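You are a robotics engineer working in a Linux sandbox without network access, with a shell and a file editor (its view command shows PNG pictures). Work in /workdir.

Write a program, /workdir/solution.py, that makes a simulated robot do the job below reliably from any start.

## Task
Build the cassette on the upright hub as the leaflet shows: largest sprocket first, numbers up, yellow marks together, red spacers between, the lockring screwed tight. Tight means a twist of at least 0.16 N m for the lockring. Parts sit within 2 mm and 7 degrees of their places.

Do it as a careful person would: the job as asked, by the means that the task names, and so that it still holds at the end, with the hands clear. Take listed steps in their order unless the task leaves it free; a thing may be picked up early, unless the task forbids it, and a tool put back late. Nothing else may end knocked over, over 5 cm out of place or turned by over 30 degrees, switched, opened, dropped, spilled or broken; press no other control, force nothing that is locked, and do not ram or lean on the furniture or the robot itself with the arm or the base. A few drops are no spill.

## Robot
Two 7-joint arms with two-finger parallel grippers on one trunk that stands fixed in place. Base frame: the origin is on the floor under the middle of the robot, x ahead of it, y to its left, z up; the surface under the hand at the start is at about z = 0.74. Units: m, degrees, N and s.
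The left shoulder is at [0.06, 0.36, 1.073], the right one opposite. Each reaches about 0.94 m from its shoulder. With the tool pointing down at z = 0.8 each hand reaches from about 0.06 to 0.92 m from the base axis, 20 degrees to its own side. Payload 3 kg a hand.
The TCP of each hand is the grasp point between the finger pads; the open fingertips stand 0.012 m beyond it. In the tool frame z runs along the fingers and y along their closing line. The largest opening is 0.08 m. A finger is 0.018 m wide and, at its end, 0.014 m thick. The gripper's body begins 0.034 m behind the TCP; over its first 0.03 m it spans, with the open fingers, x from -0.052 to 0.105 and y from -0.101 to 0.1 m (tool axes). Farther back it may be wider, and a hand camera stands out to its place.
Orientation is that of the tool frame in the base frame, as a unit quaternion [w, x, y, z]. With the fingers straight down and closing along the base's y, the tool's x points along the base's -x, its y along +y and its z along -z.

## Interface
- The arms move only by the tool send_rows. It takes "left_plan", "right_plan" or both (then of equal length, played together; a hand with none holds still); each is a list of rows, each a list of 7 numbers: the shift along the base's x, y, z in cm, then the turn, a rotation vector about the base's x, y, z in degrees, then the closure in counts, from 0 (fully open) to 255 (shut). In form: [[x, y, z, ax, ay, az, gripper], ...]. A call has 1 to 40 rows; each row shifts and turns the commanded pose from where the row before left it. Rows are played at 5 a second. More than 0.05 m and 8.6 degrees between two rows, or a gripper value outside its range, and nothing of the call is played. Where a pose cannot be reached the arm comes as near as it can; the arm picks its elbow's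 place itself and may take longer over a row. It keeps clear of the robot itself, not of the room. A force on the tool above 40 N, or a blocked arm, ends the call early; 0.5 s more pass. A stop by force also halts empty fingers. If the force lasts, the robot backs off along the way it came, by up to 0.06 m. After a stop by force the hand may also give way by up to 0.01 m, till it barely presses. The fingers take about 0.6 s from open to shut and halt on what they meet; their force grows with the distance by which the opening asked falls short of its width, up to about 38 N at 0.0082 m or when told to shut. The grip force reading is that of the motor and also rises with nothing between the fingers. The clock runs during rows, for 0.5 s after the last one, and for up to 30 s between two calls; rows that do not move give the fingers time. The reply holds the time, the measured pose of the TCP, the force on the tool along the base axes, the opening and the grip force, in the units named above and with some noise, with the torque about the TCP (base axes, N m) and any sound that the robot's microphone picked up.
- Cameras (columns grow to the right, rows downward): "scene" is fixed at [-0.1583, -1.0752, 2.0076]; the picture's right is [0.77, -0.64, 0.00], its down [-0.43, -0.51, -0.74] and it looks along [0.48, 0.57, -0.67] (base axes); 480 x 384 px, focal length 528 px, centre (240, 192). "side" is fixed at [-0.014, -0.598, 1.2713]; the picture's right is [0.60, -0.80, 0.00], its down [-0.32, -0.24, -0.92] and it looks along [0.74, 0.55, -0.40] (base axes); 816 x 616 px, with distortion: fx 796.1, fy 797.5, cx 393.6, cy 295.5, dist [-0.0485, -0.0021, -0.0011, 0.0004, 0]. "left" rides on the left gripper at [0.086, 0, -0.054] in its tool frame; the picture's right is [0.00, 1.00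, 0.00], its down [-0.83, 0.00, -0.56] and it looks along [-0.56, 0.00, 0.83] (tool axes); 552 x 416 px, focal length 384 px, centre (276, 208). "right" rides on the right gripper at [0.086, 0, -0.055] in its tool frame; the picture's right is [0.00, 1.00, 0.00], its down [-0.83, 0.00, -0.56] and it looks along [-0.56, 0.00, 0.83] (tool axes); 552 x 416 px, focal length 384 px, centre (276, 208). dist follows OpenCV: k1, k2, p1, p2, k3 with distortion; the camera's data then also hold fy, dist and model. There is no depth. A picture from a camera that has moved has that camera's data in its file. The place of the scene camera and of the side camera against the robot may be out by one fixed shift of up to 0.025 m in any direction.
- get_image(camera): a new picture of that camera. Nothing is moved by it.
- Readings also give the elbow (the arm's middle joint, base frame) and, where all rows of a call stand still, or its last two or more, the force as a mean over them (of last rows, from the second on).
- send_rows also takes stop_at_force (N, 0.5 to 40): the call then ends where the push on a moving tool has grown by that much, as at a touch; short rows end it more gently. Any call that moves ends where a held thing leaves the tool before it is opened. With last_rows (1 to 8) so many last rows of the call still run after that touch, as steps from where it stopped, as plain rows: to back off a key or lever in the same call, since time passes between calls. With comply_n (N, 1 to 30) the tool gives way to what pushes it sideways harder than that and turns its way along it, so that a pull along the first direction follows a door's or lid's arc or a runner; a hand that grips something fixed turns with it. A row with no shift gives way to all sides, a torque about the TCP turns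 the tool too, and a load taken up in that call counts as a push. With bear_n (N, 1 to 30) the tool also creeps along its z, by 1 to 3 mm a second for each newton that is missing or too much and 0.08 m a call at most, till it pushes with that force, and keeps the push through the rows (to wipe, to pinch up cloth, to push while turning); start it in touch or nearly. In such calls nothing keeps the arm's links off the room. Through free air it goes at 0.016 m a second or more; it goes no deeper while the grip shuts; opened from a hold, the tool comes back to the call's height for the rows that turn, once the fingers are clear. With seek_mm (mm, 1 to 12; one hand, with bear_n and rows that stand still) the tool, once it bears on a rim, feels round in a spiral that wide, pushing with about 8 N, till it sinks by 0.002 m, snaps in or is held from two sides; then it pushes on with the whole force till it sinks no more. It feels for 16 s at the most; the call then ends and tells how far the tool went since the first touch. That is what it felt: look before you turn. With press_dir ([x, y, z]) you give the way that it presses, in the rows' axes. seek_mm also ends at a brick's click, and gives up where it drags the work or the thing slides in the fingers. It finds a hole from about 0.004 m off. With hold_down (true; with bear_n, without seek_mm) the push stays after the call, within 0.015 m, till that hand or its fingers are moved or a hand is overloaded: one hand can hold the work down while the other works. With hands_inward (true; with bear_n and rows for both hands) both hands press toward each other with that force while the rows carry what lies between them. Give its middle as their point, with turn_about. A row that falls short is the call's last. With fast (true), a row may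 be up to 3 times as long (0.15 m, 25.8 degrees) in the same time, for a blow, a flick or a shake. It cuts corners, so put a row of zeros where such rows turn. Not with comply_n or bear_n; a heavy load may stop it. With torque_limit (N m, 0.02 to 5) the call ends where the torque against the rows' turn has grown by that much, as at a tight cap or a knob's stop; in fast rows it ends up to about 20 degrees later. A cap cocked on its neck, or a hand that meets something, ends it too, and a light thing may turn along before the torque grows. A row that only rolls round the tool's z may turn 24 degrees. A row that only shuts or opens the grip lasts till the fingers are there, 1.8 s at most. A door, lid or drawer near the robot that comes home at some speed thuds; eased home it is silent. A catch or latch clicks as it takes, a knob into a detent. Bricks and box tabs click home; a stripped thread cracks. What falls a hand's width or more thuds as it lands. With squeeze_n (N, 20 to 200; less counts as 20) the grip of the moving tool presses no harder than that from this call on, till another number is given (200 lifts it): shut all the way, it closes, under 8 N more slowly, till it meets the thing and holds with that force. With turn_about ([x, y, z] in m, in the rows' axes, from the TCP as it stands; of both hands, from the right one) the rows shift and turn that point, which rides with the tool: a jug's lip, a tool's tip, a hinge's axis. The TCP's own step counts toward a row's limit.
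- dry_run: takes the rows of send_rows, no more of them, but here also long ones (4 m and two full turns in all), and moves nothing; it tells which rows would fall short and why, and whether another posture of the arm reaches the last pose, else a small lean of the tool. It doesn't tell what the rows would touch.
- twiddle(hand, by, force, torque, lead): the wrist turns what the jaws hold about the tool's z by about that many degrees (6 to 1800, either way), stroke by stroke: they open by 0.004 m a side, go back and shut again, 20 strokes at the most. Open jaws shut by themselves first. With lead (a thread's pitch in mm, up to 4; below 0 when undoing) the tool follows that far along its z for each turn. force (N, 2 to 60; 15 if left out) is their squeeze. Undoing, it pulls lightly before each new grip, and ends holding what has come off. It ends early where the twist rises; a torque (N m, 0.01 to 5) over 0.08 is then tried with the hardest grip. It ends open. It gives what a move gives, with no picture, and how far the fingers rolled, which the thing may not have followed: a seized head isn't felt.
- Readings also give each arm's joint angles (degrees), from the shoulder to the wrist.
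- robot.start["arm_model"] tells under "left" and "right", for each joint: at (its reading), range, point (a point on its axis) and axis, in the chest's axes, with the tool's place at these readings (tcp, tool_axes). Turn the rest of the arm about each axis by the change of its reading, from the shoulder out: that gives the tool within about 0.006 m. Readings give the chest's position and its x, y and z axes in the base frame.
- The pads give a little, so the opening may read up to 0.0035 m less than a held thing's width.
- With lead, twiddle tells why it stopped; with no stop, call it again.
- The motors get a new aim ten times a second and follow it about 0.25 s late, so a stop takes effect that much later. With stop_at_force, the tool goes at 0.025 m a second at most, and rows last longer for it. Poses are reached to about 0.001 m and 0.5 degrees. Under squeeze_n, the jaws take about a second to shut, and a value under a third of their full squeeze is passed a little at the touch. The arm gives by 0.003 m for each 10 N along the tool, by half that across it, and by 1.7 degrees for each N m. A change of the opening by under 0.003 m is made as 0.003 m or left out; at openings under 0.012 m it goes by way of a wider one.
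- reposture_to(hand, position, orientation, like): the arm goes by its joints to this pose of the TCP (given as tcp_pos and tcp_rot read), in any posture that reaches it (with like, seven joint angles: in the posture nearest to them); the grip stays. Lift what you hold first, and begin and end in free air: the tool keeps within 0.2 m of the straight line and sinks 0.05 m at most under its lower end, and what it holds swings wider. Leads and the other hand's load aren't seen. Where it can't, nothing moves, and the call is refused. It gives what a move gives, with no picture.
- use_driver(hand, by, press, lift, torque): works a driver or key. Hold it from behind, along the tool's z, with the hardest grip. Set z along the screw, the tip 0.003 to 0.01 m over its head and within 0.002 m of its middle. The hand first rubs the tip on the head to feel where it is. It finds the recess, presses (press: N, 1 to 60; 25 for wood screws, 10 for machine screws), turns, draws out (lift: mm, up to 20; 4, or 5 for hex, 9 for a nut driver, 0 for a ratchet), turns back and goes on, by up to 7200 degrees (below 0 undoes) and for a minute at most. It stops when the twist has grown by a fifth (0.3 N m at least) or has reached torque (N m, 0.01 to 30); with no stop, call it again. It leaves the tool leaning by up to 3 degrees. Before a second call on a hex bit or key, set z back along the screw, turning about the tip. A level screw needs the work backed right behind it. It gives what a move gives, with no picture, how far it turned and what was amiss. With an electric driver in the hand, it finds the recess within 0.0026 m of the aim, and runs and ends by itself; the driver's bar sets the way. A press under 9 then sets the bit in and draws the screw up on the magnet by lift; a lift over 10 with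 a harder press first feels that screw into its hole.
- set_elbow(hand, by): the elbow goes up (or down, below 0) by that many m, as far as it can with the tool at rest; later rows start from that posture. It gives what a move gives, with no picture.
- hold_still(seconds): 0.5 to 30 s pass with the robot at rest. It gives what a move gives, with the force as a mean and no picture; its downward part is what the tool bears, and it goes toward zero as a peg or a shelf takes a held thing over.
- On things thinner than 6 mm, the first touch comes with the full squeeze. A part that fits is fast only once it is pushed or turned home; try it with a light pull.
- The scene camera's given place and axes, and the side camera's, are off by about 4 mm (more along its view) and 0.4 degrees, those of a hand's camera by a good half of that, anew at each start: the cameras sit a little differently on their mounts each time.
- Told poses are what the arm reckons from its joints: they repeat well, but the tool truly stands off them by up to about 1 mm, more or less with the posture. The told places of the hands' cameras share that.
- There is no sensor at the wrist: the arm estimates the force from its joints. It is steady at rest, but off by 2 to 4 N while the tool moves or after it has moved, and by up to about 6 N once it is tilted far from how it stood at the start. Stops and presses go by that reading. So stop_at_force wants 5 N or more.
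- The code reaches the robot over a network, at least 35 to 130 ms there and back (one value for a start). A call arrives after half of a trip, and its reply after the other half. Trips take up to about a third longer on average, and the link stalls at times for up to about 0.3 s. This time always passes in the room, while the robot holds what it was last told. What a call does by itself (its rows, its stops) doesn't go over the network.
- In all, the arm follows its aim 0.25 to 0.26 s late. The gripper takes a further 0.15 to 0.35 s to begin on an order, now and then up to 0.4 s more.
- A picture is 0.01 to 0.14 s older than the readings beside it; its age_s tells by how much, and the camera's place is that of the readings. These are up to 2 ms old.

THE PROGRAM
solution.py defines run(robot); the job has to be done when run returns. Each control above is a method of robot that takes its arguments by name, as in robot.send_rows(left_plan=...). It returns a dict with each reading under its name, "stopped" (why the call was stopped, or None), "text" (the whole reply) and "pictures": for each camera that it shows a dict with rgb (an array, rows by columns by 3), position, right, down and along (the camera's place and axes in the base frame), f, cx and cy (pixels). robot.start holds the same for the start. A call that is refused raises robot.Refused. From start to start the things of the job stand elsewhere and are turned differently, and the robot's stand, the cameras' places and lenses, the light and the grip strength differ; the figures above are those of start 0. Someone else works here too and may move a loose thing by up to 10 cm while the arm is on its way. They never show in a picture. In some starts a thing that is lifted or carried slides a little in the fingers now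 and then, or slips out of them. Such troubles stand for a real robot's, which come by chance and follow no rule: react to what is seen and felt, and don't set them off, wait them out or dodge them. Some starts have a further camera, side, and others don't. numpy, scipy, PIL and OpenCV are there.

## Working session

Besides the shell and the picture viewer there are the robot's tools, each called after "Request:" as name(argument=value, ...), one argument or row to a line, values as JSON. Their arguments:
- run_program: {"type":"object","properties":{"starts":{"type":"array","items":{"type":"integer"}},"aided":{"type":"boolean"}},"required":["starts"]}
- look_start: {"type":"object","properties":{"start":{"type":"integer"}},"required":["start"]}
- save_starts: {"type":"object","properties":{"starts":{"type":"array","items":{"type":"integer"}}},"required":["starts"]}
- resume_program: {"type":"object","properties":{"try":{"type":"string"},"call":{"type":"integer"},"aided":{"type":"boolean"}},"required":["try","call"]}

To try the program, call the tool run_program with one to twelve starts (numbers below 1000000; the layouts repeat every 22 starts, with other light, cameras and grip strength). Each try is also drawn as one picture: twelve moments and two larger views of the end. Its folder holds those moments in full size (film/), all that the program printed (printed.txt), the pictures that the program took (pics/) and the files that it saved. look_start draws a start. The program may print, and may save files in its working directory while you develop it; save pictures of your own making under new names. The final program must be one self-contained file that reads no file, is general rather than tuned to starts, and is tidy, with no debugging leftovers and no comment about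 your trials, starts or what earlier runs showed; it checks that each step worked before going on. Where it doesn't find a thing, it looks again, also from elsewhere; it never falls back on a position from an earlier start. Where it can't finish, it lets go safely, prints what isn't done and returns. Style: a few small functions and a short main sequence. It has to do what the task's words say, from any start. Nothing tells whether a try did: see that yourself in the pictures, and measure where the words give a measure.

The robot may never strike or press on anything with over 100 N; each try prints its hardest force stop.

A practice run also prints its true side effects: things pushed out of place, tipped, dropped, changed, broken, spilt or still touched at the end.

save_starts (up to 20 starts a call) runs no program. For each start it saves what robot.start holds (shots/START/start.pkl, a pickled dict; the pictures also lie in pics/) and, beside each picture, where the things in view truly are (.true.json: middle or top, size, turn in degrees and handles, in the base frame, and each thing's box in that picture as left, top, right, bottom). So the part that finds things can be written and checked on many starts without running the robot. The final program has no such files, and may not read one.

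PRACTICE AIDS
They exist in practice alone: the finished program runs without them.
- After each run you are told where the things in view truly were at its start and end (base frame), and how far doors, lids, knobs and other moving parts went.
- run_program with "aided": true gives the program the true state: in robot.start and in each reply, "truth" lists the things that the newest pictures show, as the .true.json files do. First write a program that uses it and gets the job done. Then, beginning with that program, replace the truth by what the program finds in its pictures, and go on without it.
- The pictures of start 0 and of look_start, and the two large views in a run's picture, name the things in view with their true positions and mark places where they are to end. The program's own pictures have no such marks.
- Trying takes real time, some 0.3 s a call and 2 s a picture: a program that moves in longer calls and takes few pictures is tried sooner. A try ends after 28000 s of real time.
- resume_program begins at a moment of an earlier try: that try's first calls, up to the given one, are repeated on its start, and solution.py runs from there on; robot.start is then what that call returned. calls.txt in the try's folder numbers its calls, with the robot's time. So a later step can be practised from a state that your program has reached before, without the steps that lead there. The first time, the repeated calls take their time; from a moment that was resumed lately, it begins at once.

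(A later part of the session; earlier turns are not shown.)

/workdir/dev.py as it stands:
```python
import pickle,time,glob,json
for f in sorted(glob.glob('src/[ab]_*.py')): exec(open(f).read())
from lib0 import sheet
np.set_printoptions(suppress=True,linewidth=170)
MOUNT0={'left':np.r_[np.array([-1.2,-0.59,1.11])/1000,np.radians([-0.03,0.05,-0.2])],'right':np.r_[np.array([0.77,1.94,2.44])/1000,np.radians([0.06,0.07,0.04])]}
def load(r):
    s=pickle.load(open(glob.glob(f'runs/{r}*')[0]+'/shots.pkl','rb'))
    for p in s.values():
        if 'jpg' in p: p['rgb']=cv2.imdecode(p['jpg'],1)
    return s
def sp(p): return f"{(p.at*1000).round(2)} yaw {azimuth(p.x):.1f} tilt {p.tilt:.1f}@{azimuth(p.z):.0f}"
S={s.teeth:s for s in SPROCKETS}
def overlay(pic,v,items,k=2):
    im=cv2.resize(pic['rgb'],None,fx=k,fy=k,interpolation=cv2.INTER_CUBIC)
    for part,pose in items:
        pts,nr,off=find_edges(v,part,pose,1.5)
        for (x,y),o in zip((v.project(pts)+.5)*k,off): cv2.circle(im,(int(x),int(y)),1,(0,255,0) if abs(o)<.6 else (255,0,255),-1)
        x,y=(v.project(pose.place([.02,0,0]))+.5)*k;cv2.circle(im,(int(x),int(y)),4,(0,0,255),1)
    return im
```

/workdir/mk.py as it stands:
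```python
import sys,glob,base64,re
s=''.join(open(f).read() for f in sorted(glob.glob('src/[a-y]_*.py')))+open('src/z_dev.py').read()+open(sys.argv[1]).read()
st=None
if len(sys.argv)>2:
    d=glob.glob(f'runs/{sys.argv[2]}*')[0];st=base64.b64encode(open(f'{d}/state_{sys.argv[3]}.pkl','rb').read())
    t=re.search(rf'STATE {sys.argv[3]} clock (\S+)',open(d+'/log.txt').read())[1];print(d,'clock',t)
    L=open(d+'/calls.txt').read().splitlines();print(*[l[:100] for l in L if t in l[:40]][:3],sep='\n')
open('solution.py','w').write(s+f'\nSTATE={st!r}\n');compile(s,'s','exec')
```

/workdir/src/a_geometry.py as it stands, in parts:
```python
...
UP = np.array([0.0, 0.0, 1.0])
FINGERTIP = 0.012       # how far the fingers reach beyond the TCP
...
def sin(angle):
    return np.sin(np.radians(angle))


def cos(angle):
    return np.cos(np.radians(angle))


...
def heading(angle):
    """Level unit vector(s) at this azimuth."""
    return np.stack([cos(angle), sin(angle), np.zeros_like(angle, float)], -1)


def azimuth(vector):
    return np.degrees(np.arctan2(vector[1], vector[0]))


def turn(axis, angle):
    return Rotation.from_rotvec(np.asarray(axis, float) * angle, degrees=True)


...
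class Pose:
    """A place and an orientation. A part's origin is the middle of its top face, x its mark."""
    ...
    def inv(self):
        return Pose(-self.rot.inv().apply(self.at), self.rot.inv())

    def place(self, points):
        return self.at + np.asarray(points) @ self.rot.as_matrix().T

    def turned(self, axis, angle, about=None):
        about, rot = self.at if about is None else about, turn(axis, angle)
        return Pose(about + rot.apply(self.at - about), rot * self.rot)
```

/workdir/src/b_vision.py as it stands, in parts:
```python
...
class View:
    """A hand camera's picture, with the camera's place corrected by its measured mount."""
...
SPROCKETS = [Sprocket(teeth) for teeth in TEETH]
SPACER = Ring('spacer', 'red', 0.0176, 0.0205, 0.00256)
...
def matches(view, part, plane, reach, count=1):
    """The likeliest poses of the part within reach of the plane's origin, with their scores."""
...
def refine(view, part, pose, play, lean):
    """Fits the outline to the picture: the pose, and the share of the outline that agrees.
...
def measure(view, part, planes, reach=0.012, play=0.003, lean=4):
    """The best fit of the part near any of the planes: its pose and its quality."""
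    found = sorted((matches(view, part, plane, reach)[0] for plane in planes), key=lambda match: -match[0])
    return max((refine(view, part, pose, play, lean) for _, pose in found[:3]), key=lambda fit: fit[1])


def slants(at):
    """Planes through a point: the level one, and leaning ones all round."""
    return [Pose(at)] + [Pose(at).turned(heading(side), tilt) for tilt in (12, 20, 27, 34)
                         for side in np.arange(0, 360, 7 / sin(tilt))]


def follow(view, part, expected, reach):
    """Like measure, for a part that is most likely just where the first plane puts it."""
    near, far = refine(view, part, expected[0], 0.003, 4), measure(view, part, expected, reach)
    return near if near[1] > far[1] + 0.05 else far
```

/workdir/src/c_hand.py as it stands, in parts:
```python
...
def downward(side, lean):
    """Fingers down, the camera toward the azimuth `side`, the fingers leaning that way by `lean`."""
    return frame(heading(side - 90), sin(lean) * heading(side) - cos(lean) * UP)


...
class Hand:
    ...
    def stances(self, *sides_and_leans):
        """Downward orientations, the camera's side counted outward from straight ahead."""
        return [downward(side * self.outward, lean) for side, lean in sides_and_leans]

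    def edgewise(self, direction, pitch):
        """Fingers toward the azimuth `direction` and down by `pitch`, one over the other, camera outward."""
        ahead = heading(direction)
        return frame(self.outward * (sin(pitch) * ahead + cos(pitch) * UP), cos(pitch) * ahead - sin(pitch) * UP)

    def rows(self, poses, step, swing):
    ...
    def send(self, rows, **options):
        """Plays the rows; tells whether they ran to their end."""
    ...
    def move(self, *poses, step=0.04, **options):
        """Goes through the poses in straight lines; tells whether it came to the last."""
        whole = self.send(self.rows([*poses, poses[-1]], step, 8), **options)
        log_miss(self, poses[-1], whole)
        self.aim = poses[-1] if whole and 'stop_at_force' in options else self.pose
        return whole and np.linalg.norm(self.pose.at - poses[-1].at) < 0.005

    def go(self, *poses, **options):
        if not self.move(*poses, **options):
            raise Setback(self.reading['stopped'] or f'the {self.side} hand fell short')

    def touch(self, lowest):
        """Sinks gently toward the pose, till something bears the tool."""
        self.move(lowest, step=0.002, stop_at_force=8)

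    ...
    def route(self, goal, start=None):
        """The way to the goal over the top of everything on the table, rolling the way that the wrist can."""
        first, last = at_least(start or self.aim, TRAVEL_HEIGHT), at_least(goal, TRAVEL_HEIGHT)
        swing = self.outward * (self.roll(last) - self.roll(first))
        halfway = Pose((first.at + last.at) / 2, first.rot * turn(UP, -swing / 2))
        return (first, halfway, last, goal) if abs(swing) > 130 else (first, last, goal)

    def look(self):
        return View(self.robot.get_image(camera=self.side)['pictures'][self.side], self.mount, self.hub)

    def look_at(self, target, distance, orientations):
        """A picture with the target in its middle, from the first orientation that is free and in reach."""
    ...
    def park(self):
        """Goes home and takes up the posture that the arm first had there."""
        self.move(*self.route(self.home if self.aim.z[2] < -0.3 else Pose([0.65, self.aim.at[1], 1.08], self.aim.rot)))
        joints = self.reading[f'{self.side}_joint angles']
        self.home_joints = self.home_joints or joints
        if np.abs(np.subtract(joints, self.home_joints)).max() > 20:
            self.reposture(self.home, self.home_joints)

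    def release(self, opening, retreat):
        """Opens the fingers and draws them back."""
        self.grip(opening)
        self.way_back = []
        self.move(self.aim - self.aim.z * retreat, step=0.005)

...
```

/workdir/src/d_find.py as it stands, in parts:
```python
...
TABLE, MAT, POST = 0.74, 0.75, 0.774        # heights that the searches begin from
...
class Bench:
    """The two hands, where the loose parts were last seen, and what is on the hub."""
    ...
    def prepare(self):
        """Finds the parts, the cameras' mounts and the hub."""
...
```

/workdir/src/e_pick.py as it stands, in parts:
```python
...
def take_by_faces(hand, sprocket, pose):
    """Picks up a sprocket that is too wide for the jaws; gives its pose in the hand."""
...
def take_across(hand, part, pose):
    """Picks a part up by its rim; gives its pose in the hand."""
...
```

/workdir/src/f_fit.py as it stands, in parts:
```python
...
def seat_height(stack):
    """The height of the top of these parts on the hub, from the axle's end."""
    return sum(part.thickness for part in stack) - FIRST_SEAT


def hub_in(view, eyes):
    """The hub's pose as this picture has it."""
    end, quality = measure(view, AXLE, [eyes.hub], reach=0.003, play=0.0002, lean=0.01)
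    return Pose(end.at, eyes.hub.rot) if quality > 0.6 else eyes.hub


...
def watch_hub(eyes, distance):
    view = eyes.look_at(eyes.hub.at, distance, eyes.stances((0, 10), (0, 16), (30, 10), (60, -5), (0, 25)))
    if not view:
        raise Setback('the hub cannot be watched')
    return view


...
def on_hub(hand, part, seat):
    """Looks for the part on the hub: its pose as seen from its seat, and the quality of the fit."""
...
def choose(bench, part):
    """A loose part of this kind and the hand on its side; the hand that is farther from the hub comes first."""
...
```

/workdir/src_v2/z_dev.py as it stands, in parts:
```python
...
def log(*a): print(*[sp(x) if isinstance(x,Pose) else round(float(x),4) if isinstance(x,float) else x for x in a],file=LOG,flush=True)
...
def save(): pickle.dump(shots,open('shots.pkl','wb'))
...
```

View /workdir/v/a.png

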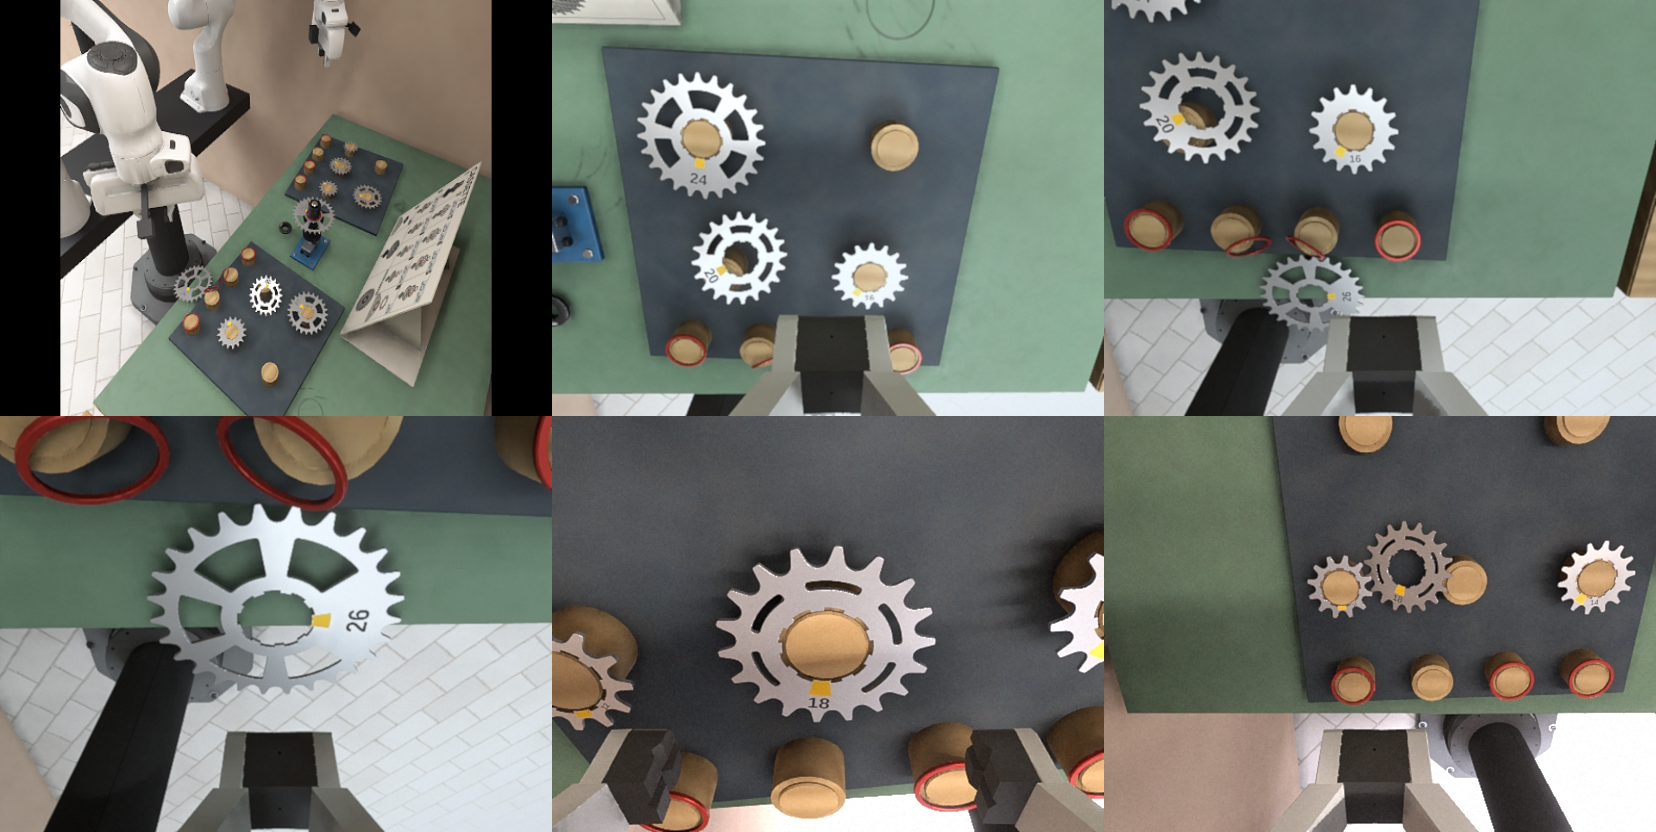

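```bash
cd /workdir && cat > t8.py <<'E'
from dev import *
s=load('030_start16')
def up(p): return Pose(p[0],Rotation.from_quat(p[1]))
for k in (66,67,68,80):
    hub=up(s[k]['hub']);v=View(s[k],s[k]['mount'],hub)
    t=time.time()
    P=[p for z in (-.008,-.004,0) for p in [Pose(hub.at+UP*z)]+[Pose(hub.at+UP*z).turned(heading(a),tl) for tl in (7,14,21) for a in np.arange(0,360,7/sin(tl))]]
    f=sorted((matches(v,S[24],p,.008)[0] for p in P),key=lambda m:-m[0])
    print(k,len(P),time.time()-t)
    for sc,g in f[:4]:
        p,q=refine(v,S[24],g,.003,4);print('  ',round(sc,1),sp(hub.inv()@g),'->',sp(hub.inv()@p),round(q,2))
E
python t8.py
```

```text
66 120 1.2599461078643799
   12.4 [  5.64   3.69 -10.55] yaw -6.8 tilt 21.0@43 -> [ 3.34  3.29 -5.74] yaw -7.3 tilt 23.2@38 0.33
   11.9 [ 3.72  3.75 -6.03] yaw 173.5 tilt 21.0@43 -> [ 3.08  3.19 -5.52] yaw 172.7 tilt 23.1@39 0.31
   11.0 [-1.19  6.66 -6.05] yaw -12.0 tilt 21.0@62 -> [-1.15  6.31 -7.22] yaw -11.8 tilt 20.4@59 0.28
   10.6 [  0.78   6.61 -10.38] yaw -12.1 tilt 21.0@62 -> [  1.25   6.26 -11.9 ] yaw -10.5 tilt 17.8@59 0.27
67 120 1.2553694248199463
   15.5 [ 3.79  1.82 -9.54] yaw 6.7 tilt 21.0@43 -> [ 2.32  1.63 -5.67] yaw 6.8 tilt 21.6@36 0.84
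   14.9 [ 1.86  1.88 -5.01] yaw 6.8 tilt 21.0@43 -> [ 2.31  1.63 -5.67] yaw 6.8 tilt 21.6@36 0.84
   13.0 [ 1.84  1.94 -4.94] yaw -6.8 tilt 21.0@23 -> [ 2.34  1.62 -5.7 ] yaw -8.5 tilt 21.6@36 0.72
   12.6 [ -0.21   6.64 -10.22] yaw -13.1 tilt 21.0@62 -> [-1.36  5.93 -8.36] yaw -13.4 tilt 20.5@58 0.27
68 120 1.2647826671600342
   14.7 [ 3.79  1.82 -9.54] yaw 6.8 tilt 21.0@43 -> [ 2.53  1.57 -5.66] yaw 6.8 tilt 21.6@37 0.8
   14.3 [ 1.86  1.88 -5.01] yaw 6.9 tilt 21.0@43 -> [ 2.53  1.57 -5.66] yaw 6.8 tilt 21.6@37 0.8
   13.2 [ 2.78  1.91 -5.27] yaw 8.9 tilt 21.0@23 -> [ 2.53  1.57 -5.66] yaw 6.8 tilt 21.6@37 0.8
   12.3 [-0.11  2.91 -0.73] yaw -8.3 tilt 21.0@43 -> [ 2.51  1.57 -5.66] yaw -8.5 tilt 21.6@37 0.67
80 120 1.31410551071167
   12.4 [  5.61   1.85 -10.26] yaw 8.7 tilt 21.0@23 -> [ 2.8   1.68 -4.24] yaw 8.7 tilt 22.9@19 0.87
   11.5 [ 2.78  1.91 -5.27] yaw 9.0 tilt 21.0@23 -> [ 2.8   1.68 -4.23] yaw 8.7 tilt 22.9@19 0.87
   9.9 [ 3.76 -4.01 -5.34] yaw 17.8 tilt 21.0@4 -> [ 4.54 -4.64 -5.57] yaw 16.9 tilt 22.5@4 0.3
   9.5 [-0.05  1.98 -0.28] yaw -6.4 tilt 21.0@23 -> [ 2.79  1.67 -4.24] yaw -7.3 tilt 22.9@19 0.76
```

```bash
cd /workdir && cat > x6.py <<'E'
def rim(hand,part):
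    view=watch_hub(hand,.16);hub=hub_in(view,hand)
    pose,q=measure(view,part,[p for z in(-.005,-.001) for p in slants(hub.at+UP*z)],reach=.008)
    log('RIM',hub.inv()@pose,q);return hub.inv()@pose,q
def flat_look(hand,part,at):
    view=hand.look_at(at,.17,hand.stances((0,25),(0,10)))
    pose,q=measure(view,part,slants(at),reach=.04);log('FLAT',pose,q);return pose
def wall(hand,part,pose,side,lift=0):
    inner,outer=.0138,part.radius
    goal=pose.place(heading(side)*(inner+outer)/2)
    grip=Pose(goal+UP*(FINGERTIP-part.thickness),downward(azimuth(pose.x)+side+90*hand.outward*(1 if cos(azimuth(pose.x)+side+90*hand.outward-45*hand.outward)>0 else -1),0))
    hand.opening=outer-inner+.006
    hand.go(*hand.route(grip+UP*.03));hand.go(grip+UP*.006,step=.01);hand.touch(grip-UP*.005)
    log('touch',(hand.pose.at-grip.at)*1000,hand.reading[hand.side+'_wrist_force'])
    if lift: hand.move(hand.pose+UP*lift,step=.002);log(' raised',(hand.pose.at-grip.at)*1000)
    hand.grip(0,squeeze_n=200);log('w',hand.width);hold=hand.pose.inv()@pose
    hand.move(hand.aim+UP*.01,hand.aim+UP*.04,step=.005);log('w lifted',hand.width)
    p,q=follow(hand.look(),part,[hand.pose@hold],.01);log('held',(hand.pose@hold).inv()@p,q)
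    return hold
def spin(hand,part,err):
    a=np.clip(-azimuth(err.x),-90,90)
    shift=hand.hub.rot.apply(err.at*[1,1,0])
    over=Pose(hand.hub.at+UP*FINGERTIP,downward(45*hand.outward-a/2,0))
    hand.opening=.04
    hand.go(*hand.route(over+shift+UP*.025));hand.go(over+shift+UP*.012);hand.touch(over+shift-UP*.008)
    log('  bears',(hand.pose.at-over.at)*1000)
    z=hand.pose.at[2]-over.at[2]
    hand.move(over+UP*z,step=.002,bear_n=6);log('  shifted',(hand.pose.at-over.at)*1000)
    hand.send(hand.rows([Pose([*over.at[:2],hand.aim.at[2]],over.rot).turned(UP,a)],1,3),bear_n=6);hand.aim=hand.pose
    log('  turned',round(a),(hand.pose.at-over.at)*1000,hand.reading['stopped'])
    hand.move(hand.aim+UP*.04,step=.005)
def run(robot):
  try:
    b=Bench(robot);b.prepare()
    hand=b.hands[0]
    for goal in (Pose([.7,.3,.85],downward(0,0)),Pose([.768,0,.95],downward(0,8)),Pose([.768,0.001,.945],downward(0,8)),Pose([.7685,0.001,.945],downward(0,8)),Pose([.7685,0.0005,.945],downward(0,8))):
        hand.go(*(hand.route(goal) if np.linalg.norm(goal.at-hand.aim.at)>.02 else [goal]));o=[(hand.pose.at-goal.at)*1000]
        for k in range(3): hand.reading=robot.hold_still(seconds=.5);o.append((hand.pose.at-goal.at)*1000)
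        log('settle',*o)
    hand.park()
    part=SPROCKETS[0];hand,pose=choose(b,part);hold=take_by_faces(hand,part,pose)
    spot_=np.array([.62,.62*hand.outward,TABLE])
    foot=(hand.pose@hold).place([-part.radius,0,0]);goal=hand.aim+(spot_+[.04,0,.003]-foot)
    hand.go(*hand.route(goal));hand.release(.03,.04);hand.go(hand.aim+UP*.05)
    pose=flat_look(hand,part,spot_+UP*.002)
    hold=wall(hand,part,pose,90)
    if hand.width<.02:
        pose=flat_look(hand,part,pose.at);hold=wall(hand,part,pose,90,.001)
    if hand.width>.02:
        goal=(hand.hub.turned(UP,50)+UP*.012)@hold.inv()
        hand.go(*hand.route(goal));hand.look();hand.touch(goal-UP*.016);log('on hub',hand.hub.inv()@hand.pose@hold,hand.width)
        hand.release(hand.width+.008,.04)
        hand.park();hand=b.nearest
        for k in range(5):
            err,q=rim(hand,part)
            if q<.5: break
            spin(hand,part,err)
        on_hub(hand,part,seat_height([part]))
    hand.park()
    for part in (SPROCKETS[7],SPACER):
        hand,pose=choose(b,part);hold=take_across(hand,part,pose)
        at=np.array([.66,.6*hand.outward,TABLE+part.thickness])+(part is SPACER)*np.array([.1,0,0])
        hand.go(*hand.route(Pose(at+UP*.005,turn(UP,180))@hold.inv()));hand.release(hand.width+.012,.04)
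        pose=flat_look(hand,part,at)
        goal=Pose(pose.at+UP*(FINGERTIP-part.thickness),downward(0,0));hand.opening=2*part.radius+.012
        hand.go(*hand.route(goal+UP*.03));hand.go(goal+UP*.006,step=.01);hand.touch(goal-UP*.005);log('touch',(hand.pose.at-goal.at)*1000)
        hand.grip(0,squeeze_n=200);log('w',hand.width);hold=hand.pose.inv()@pose
        hand.move(hand.aim+UP*.01,hand.aim+UP*.04,step=.005);log('w lifted',hand.width)
        p,q=follow(hand.look(),part,[hand.pose@hold],.01);log('held',(hand.pose@hold).inv()@p,q)
        hand.move(hand.aim-UP*.037,step=.005);hand.release(hand.width+.012,.04);hand.park()
  except Setback as e:
    log('SETBACK',e);[h.look() for h in b.hands]
  finally: save()
E
python mk.py x6.py
```

```text
(no output)
```

Request:
run_program(
  starts=[0],
)

```text
start 0: the program ran to its end; ended at 242 s after 159 calls; force stops 1, the hardest at 40 N; side effects: cog is still touched; picture: runs/031_start0/film.png
truly, at the start (base frame, m): cassette sprocket middle [0.845, 0.318, 0.775], turned -73.0 degrees; cassette sprocket middle [0.832, 0.158, 0.775], turned -73.0 degrees; cassette sprocket middle [0.722, 0.355, 0.775], turned -93.0 degrees; cassette sprocket middle [0.714, 0.25, 0.775], turned -109.0 degrees; cassette sprocket middle [0.706, 0.138, 0.775], turned -126.0 degrees; spacer ring middle [0.624, 0.357, 0.775], turned -94.0 degrees; spacer ring middle [0.618, 0.282, 0.775], turned -94.0 degrees; spacer ring middle [0.613, 0.208, 0.775], turned -94.0 degrees; spacer ring middle [0.607, 0.133, 0.775], turned -94.0 degrees; cassette sprocket middle [0.817, -0.209, 0.775], turned -99.0 degrees; cassette sprocket middle [0.816, -0.369, 0.775], turned -97.0 degrees; cassette sprocket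 middle [0.686, -0.218, 0.775], turned -122.0 degrees; cassette sprocket middle [0.691, -0.358, 0.775], turned -122.0 degrees; spacer ring middle [0.595, -0.175, 0.775], turned -90.0 degrees; spacer ring middle [0.594, -0.25, 0.775], turned -90.0 degrees; spacer ring middle [0.593, -0.325, 0.775], turned -90.0 degrees
truly, at the end (base frame, m): cassette sprocket middle [0.717, 0.512, 0.919], turned -73.0 degrees; cassette sprocket middle [0.832, 0.158, 0.775], turned -73.0 degrees; cassette sprocket middle [0.722, 0.355, 0.775], turned -93.0 degrees; cassette sprocket middle [0.714, 0.25, 0.775], turned -109.0 degrees; cassette sprocket middle [0.706, 0.138, 0.775], turned -126.0 degrees; spacer ring middle [0.624, 0.357, 0.775], turned -94.0 degrees; spacer ring middle [0.618, 0.282, 0.775], turned -94.0 degrees; spacer ring middle [0.613, 0.208, 0.775], turned -94.0 degrees; spacer ring middle [0.607, 0.133, 0.775], turned -94.0 degrees; cassette sprocket middle [0.817, -0.209, 0.775], turned -99.0 degrees; cassette sprocket middle [0.816, -0.369, 0.775], turned -97.0 degrees; cassette sprocket middle [0.686, -0.218, 0.775], turned -122.0 degrees; cassette sprocket middle [0.691, -0.358, 0.775], turned -122.0 degrees; spacer ring middle [0.595, -0.175, 0.775], turned -90.0 degrees; spacer ring middle [0.594, -0.25, 0.775], turned -90.0 degrees; spacer ring middle [0.593, -0.325, 0.775], turned -90.0 degrees
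```

```bash
cd /workdir && sed -n '/settle/,$p' runs/031*/log.txt | cut -c1-200
```

```text
settle [-0.1 -0.6 -0.7] [-0.2 -0.7 -0.5] [-0.2 -0.6 -0.5] [-0.2 -0.6 -0.5]
settle [-0.4  0.4  0.9] [-0.3  0.7  1.2] [-0.3  0.7  1.1] [-0.3  0.7  1.1]
settle [0.8 0.8 0. ] [0.8 0.8 0.1] [0.8 0.8 0.1] [0.8 0.8 0.1]
settle [-0.4 -0.3  0.2] [-0.4 -0.2  0. ] [-0.4 -0.2  0.1] [-0.4 -0.2  0. ]
settle [ 0.  0. -1.] [ 0.   0.1 -0.9] [ 0.   0.1 -1. ] [ 0.   0.1 -1. ]
===== sprocket 28 left
[36]inspect sprocket 28 [845.26 317.6  776.53] yaw -162.8 tilt 0.1@63 1.0
[37]inspect sprocket 28 [851.2  319.47 775.19] yaw -161.9 tilt 23.1@18 1.0
  width 0.0011
   left t=242.1 [690.8 503.2 969.7] F[3.5, -5.3, 0.0] w0.0011   stopped in row 11 (left hand): the force on the tool passed its limit at 40 N (the readings are from after the stop)
SETBACK stopped in row 11 (left hand): the force on the tool passed its limit at 40 N (the readings are from after the stop); the commanded pose is now the measured one
[38][39]
```

```bash
cd /workdir && python - <<'E'
s=open('x6.py').read()
a=s.index("    hand=b.hands[0]\n");b=s.index("    part=SPROCKETS[0]")
s=s[:a]+s[b:]
s=s.replace("part=SPROCKETS[0]","part=SPROCKETS[1]").replace("[.62,.62*hand.outward,TABLE]","[.64,-.56,TABLE]").replace("SPROCKETS[7],SPACER","SPROCKETS[6],SPACER").replace("hand,pose=choose(b,part);hold=take_across","b.loose=[(k,p) for k,p in b.loose if p.at[1]<0];hand,pose=choose(b,part);hold=take_across").replace("[.66,.6*hand.outward,TABLE+part.thickness])+(part is SPACER)*np.array([.1,0,0])","[.66,-.56,TABLE+part.thickness])+(part is SPACER)*np.array([.09,.2,.01])")
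open('x6.py','w').write(s)
E
python mk.py x6.py
```

```text
(no output)
```

Request:
run_program(
  starts=[0],
)

```text
start 0: the program crashed; ended at 308 s after 184 calls; force stops 0; side effects: none; picture: runs/032_start0/film.png
truly, at the start (base frame, m): cassette sprocket middle [0.845, 0.318, 0.775], turned -73.0 degrees; cassette sprocket middle [0.832, 0.158, 0.775], turned -73.0 degrees; cassette sprocket middle [0.722, 0.355, 0.775], turned -93.0 degrees; cassette sprocket middle [0.714, 0.25, 0.775], turned -109.0 degrees; cassette sprocket middle [0.706, 0.138, 0.775], turned -126.0 degrees; spacer ring middle [0.624, 0.357, 0.775], turned -94.0 degrees; spacer ring middle [0.618, 0.282, 0.775], turned -94.0 degrees; spacer ring middle [0.613, 0.208, 0.775], turned -94.0 degrees; spacer ring middle [0.607, 0.133, 0.775], turned -94.0 degrees; cassette sprocket middle [0.817, -0.209, 0.775], turned -99.0 degrees; cassette sprocket middle [0.816, -0.369, 0.775], turned -97.0 degrees; cassette sprocket middle [0.686, -0.218, 0.775], turned -122.0 degrees; cassette sprocket middle [0.691, -0.358, 0.775], turned -122.0 degrees; spacer ring middle [0.595, -0.175, 0.775], turned -90.0 degrees; spacer ring middle [0.594, -0.25, 0.775], turned -90.0 degrees; spacer ring middle [0.593, -0.325, 0.775], turned -90.0 degrees
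truly, at the end (base frame, m): cassette sprocket middle [0.845, 0.318, 0.775], turned -73.0 degrees; cassette sprocket middle [0.832, 0.158, 0.775], turned -73.0 degrees; cassette sprocket middle [0.722, 0.355, 0.775], turned -93.0 degrees; cassette sprocket middle [0.714, 0.25, 0.775], turned -109.0 degrees; cassette sprocket middle [0.706, 0.138, 0.775], turned -126.0 degrees; spacer ring middle [0.624, 0.357, 0.775], turned -94.0 degrees; spacer ring middle [0.618, 0.282, 0.775], turned -94.0 degrees; spacer ring middle [0.613, 0.208, 0.775], turned -94.0 degrees; spacer ring middle [0.607, 0.133, 0.775], turned -94.0 degrees; cassette sprocket middle [0.817, -0.209, 0.775], turned -99.0 degrees; cassette sprocket middle [0.772, -0.024, 0.891], turned -82.0 degrees; cassette sprocket middle [0.686, -0.218, 0.775], turned -122.0 degrees; cassette sprocket middle [0.66, -0.56, 0.741], turned -90.0 degrees; spacer ring middle [0.595, -0.175, 0.775], turned -90.0 degrees; spacer ring middle [0.594, -0.25, 0.775], turned -90.0 degrees; spacer ring middle [0.593, -0.325, 0.775], turned -90.0 degrees
Traceback (most recent call last):
  File "solution.py", line 1102, in run
    hand.go(*hand.route(goal+UP*.03));hand.go(goal+UP*.006,step=.01);hand.touch(goal-UP*.005);log('touch',(hand.pose.at-goal.at)*1000)
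    ~~~~~~~^^^^^^^^^^^^^^^^^^^^^^^^^^
  File "solution.py", line 383, in go
    if not self.move(*poses, **options):
           ~~~~~~~~~^^^^^^^^^^^^^^^^^^^
  File "solution.py", line 377, in move
    whole = self.send(self.rows([*poses, poses[-1]], step, 8), **options)
  File "solution.py", line 369, in send
    self.reading = self.robot.send_rows(**{f'{self.side}_plan': rows[first:first + 40]}, **options)
                   ~~~~~~~~~~~~~~~~~~~~^^^^^^^^^^^^^^^^^^^^^^^^^^^^^^^^^^^^^^^^^^^^^^^^^^^^^^^^^^^^
Refused: -6.050041937771661 is not a number from 0 to 255
```

```bash
cd /workdir && sed -n '/=====/,$p' runs/032*/log.txt | cut -c1-200
```

```text
===== sprocket 26 right
[36]inspect sprocket 26 [ 815.48 -368.39  775.49] yaw 173.0 tilt 0.1@-129 1.0
[37]inspect sprocket 26 [ 822.32 -369.2   774.24] yaw 174.0 tilt 24.6@-7 1.0
  width 0.0011
[38]FLAT [ 637.2  -553.91  741.83] yaw 172.4 tilt 0.1@-80 1.0
   right t=231.4 [ 632.5 -587.8  752.3] F[0.5, 0.8, 0.4] w0.0471   stopped in row 6 (right hand): FORCE
touch [-0.17  0.25  0.12] [0.5, 0.8, 0.4]
w 0.0399
w lifted 0.0399
[39]held [-0.75 -1.41 -0.19] yaw -0.4 tilt 0.1@171 0.9035
[40]   right t=245.4 [794.4 -36.5 915. ] F[-0.1, 0.1, -0.1] w0.0399   stopped in row 9 (right hand): FORCE
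on hub [-0.31  0.06  2.85] yaw 50.2 tilt 0.4@102 0.0399
[41]RIM [-0.4  -3.47 -3.37] yaw 47.4 tilt 25.9@-78 0.9845
   right t=265.6 [768.6 -10.  913.9] F[0.5, -0.6, 1.4] w0.0399   stopped in row 10 (right hand): FORCE
  bears [0.74 4.1  0.1 ]
  shifted [0.24 1.2  0.2 ]
  turned -47 [ 1.44 -3.2   0.  ] None
   MISS right [-1.4  1.  -5. ] 0.2791 [767.9 -16.3 948.8]
[42]RIM [5.56 5.85 3.09] yaw -179.6 tilt 35.9@-62 0.1342
[43]SEAT sprocket 26 [ 0.58  1.94 19.53] yaw -2.2 tilt 15.4 97 0.11
===== sprocket 16 right
grip sprocket 16 side 6 lean 0.0
[44]take sprocket 16 [ 690.86 -358.04  775.54] yaw 147.8 tilt 0.0@0 1.0
  miss [ 0.04 -0.26 -0.84] gripped 0.0692
  width 0.0692
[45]FLAT [ 659.33 -558.8   741.86] yaw 179.4 tilt 0.2@-36 1.0
```

```bash
cd /workdir && cat > x7.py <<'E'
def run(robot):
    b=Bench(robot)
    for h in b.hands: h.park()
    J=lambda h:np.round(h.reading[h.side+'_joint angles']).astype(int).tolist()
    for h in b.hands:
      for (px,py,az),hy,extra in (((.80,.33,10),.085,0),((.80,.33,10),.085,25),((.80,.33,10),-.065,25),((.70,.22,-30),.085,25),((.70,.22,-30),-.065,25),((.83,.2,20),-.015,25)):
        o=h.outward
        start=Pose([px,py*o,.90],h.edgewise(az*o,62))
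        h.opening=0.002;ok=h.move(*h.route(start));a=J(h)
        goal=Pose([.71,hy*o,.94],h.edgewise(0,0))
        mid=Pose([.72,(hy+.1)*o,.94],h.edgewise(extra*o,30))
        ok1=h.move(mid);m=J(h);ok2=h.move(goal);e=J(h)
        log(h.side,py,hy,extra,ok,ok1,ok2,a,m,e,np.round(h.reading[h.side+'_elbow'],2))
        h.move(mid);h.park()
E
python mk.py x7.py
```

```text
(no output)
```

Request:
run_program(
  starts=[0],
)

```text
start 0: the program ran to its end; ended at 177 s after 68 calls; force stops 0; side effects: none; picture: runs/033_start0/film.png
truly, at the start (base frame, m): cassette sprocket middle [0.845, 0.318, 0.775], turned -73.0 degrees; cassette sprocket middle [0.832, 0.158, 0.775], turned -73.0 degrees; cassette sprocket middle [0.722, 0.355, 0.775], turned -93.0 degrees; cassette sprocket middle [0.714, 0.25, 0.775], turned -109.0 degrees; cassette sprocket middle [0.706, 0.138, 0.775], turned -126.0 degrees; spacer ring middle [0.624, 0.357, 0.775], turned -94.0 degrees; spacer ring middle [0.618, 0.282, 0.775], turned -94.0 degrees; spacer ring middle [0.613, 0.208, 0.775], turned -94.0 degrees; spacer ring middle [0.607, 0.133, 0.775], turned -94.0 degrees; cassette sprocket middle [0.817, -0.209, 0.775], turned -99.0 degrees; cassette sprocket middle [0.816, -0.369, 0.775], turned -97.0 degrees; cassette sprocket middle [0.686, -0.218, 0.775], turned -122.0 degrees; cassette sprocket middle [0.691, -0.358, 0.775], turned -122.0 degrees; spacer ring middle [0.595, -0.175, 0.775], turned -90.0 degrees; spacer ring middle [0.594, -0.25, 0.775], turned -90.0 degrees; spacer ring middle [0.593, -0.325, 0.775], turned -90.0 degrees
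truly, at the end (base frame, m): cassette sprocket middle [0.845, 0.318, 0.775], turned -73.0 degrees; cassette sprocket middle [0.832, 0.158, 0.775], turned -73.0 degrees; cassette sprocket middle [0.722, 0.355, 0.775], turned -93.0 degrees; cassette sprocket middle [0.714, 0.25, 0.775], turned -109.0 degrees; cassette sprocket middle [0.706, 0.138, 0.775], turned -126.0 degrees; spacer ring middle [0.624, 0.357, 0.775], turned -94.0 degrees; spacer ring middle [0.618, 0.282, 0.775], turned -94.0 degrees; spacer ring middle [0.613, 0.208, 0.775], turned -94.0 degrees; spacer ring middle [0.607, 0.133, 0.775], turned -94.0 degrees; cassette sprocket middle [0.817, -0.209, 0.775], turned -99.0 degrees; cassette sprocket middle [0.816, -0.369, 0.775], turned -97.0 degrees; cassette sprocket middle [0.686, -0.218, 0.775], turned -122.0 degrees; cassette sprocket middle [0.691, -0.358, 0.775], turned -122.0 degrees; spacer ring middle [0.595, -0.175, 0.775], turned -90.0 degrees; spacer ring middle [0.594, -0.25, 0.775], turned -90.0 degrees; spacer ring middle [0.593, -0.325, 0.775], turned -90.0 degrees
```

```bash
cd /workdir && cat runs/033*/log.txt | cut -c1-220
```

```text
   left t=16.3 [719.2 181.  940.3] F[-1.8, 0.5, 1.4] w0.0015   nt 6 at its end (1 is at the shoulder); short by 0.021 m and 6.0 degrees) right_
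left 0.33 0.085 0 True True False [13, 37, -12, 103, -1, 14, -73] [54, 40, -38, 125, 12, -32, -68] [62, 45, -49, 126, 4, -33, -54] [0.24 0.16 1.26]
left 0.33 0.085 25 True True True [14, 37, -12, 103, -1, 13, -74] [83, 62, -68, 122, 9, -4, -27] [90, 98, -73, 117, 34, -32, -21] [0.14 0.05 1.  ]
left 0.33 -0.065 25 True True True [15, 37, -13, 102, 0, 14, -74] [88, 68, -68, 105, 4, 16, -15] [79, 56, -49, 94, -111, 38, 75] [0.18 0.09 1.2 ]
left 0.22 0.085 25 True True True [21, 25, -5, 119, 46, 12, -147] [55, 50, -28, 93, 107, -33, -142] [89, 97, -72, 116, 36, -32, -25] [0.14 0.05 1.01]
left 0.22 -0.065 25 True True True [5, 25, 9, 121, 30, 9, -136] [94, 87, -78, 101, 48, 24, -42] [81, 58, -52, 94, -110, 35, 77] [0.17 0.08 1.2 ]
left 0.2 -0.015 25 True True True [38, 49, -30, 86, 10, 27, -56] [88, 66, -69, 111, 4, 10, -16] [78, 51, -48, 101, -121, 40, 82] [0.18 0.1  1.23]
   right t=99.6 [ 719.3 -183.   939.8] F[0.5, -4.7, -0.9] w0.0019   nt 6 at its end (1 is at the shoulder); short by 0.023 m and 7.0 degrees) right 
right 0.33 0.085 0 True True False [16, 37, -14, 102, 3, 14, -76] [54, 40, -38, 125, 12, -33, -69] [59, 43, -45, 125, 6, -33, -59] [ 0.24 -0.17  1.26]
right 0.33 0.085 25 True True True [8, 36, -7, 102, -8, 14, -69] [83, 62, -70, 122, -4, -4, -15] [90, 98, -73, 117, 33, -32, -21] [ 0.14 -0.05  1.  ]
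right 0.33 -0.065 25 True True True [15, 37, -13, 103, 1, 14, -75] [89, 69, -69, 105, 9, 16, -18] [82, 59, -54, 94, -108, 33, 76] [ 0.17 -0.08  1.19]
right 0.22 0.085 25 True True True [22, 26, -7, 119, 47, 12, -148] [55, 50, -28, 94, 105, -33, -141] [89, 96, -71, 115, 39, -32, -28] [ 0.14 -0.05  1.01]
right 0.22 -0.065 25 True True True [7, 25, 8, 121, 33, 9, -138] [94, 87, -78, 102, 49, 24, -44] [82, 60, -54, 94, -108, 33, 77] [ 0.17 -0.08  1.19]
right 0.2 -0.015 25 True True True [38, 49, -30, 86, 10, 27, -57] [88, 67, -69, 112, 7, 9, -19] [79, 52, -50, 101, -120, 38, 82] [ 0.18 -0.1   1.22]
```

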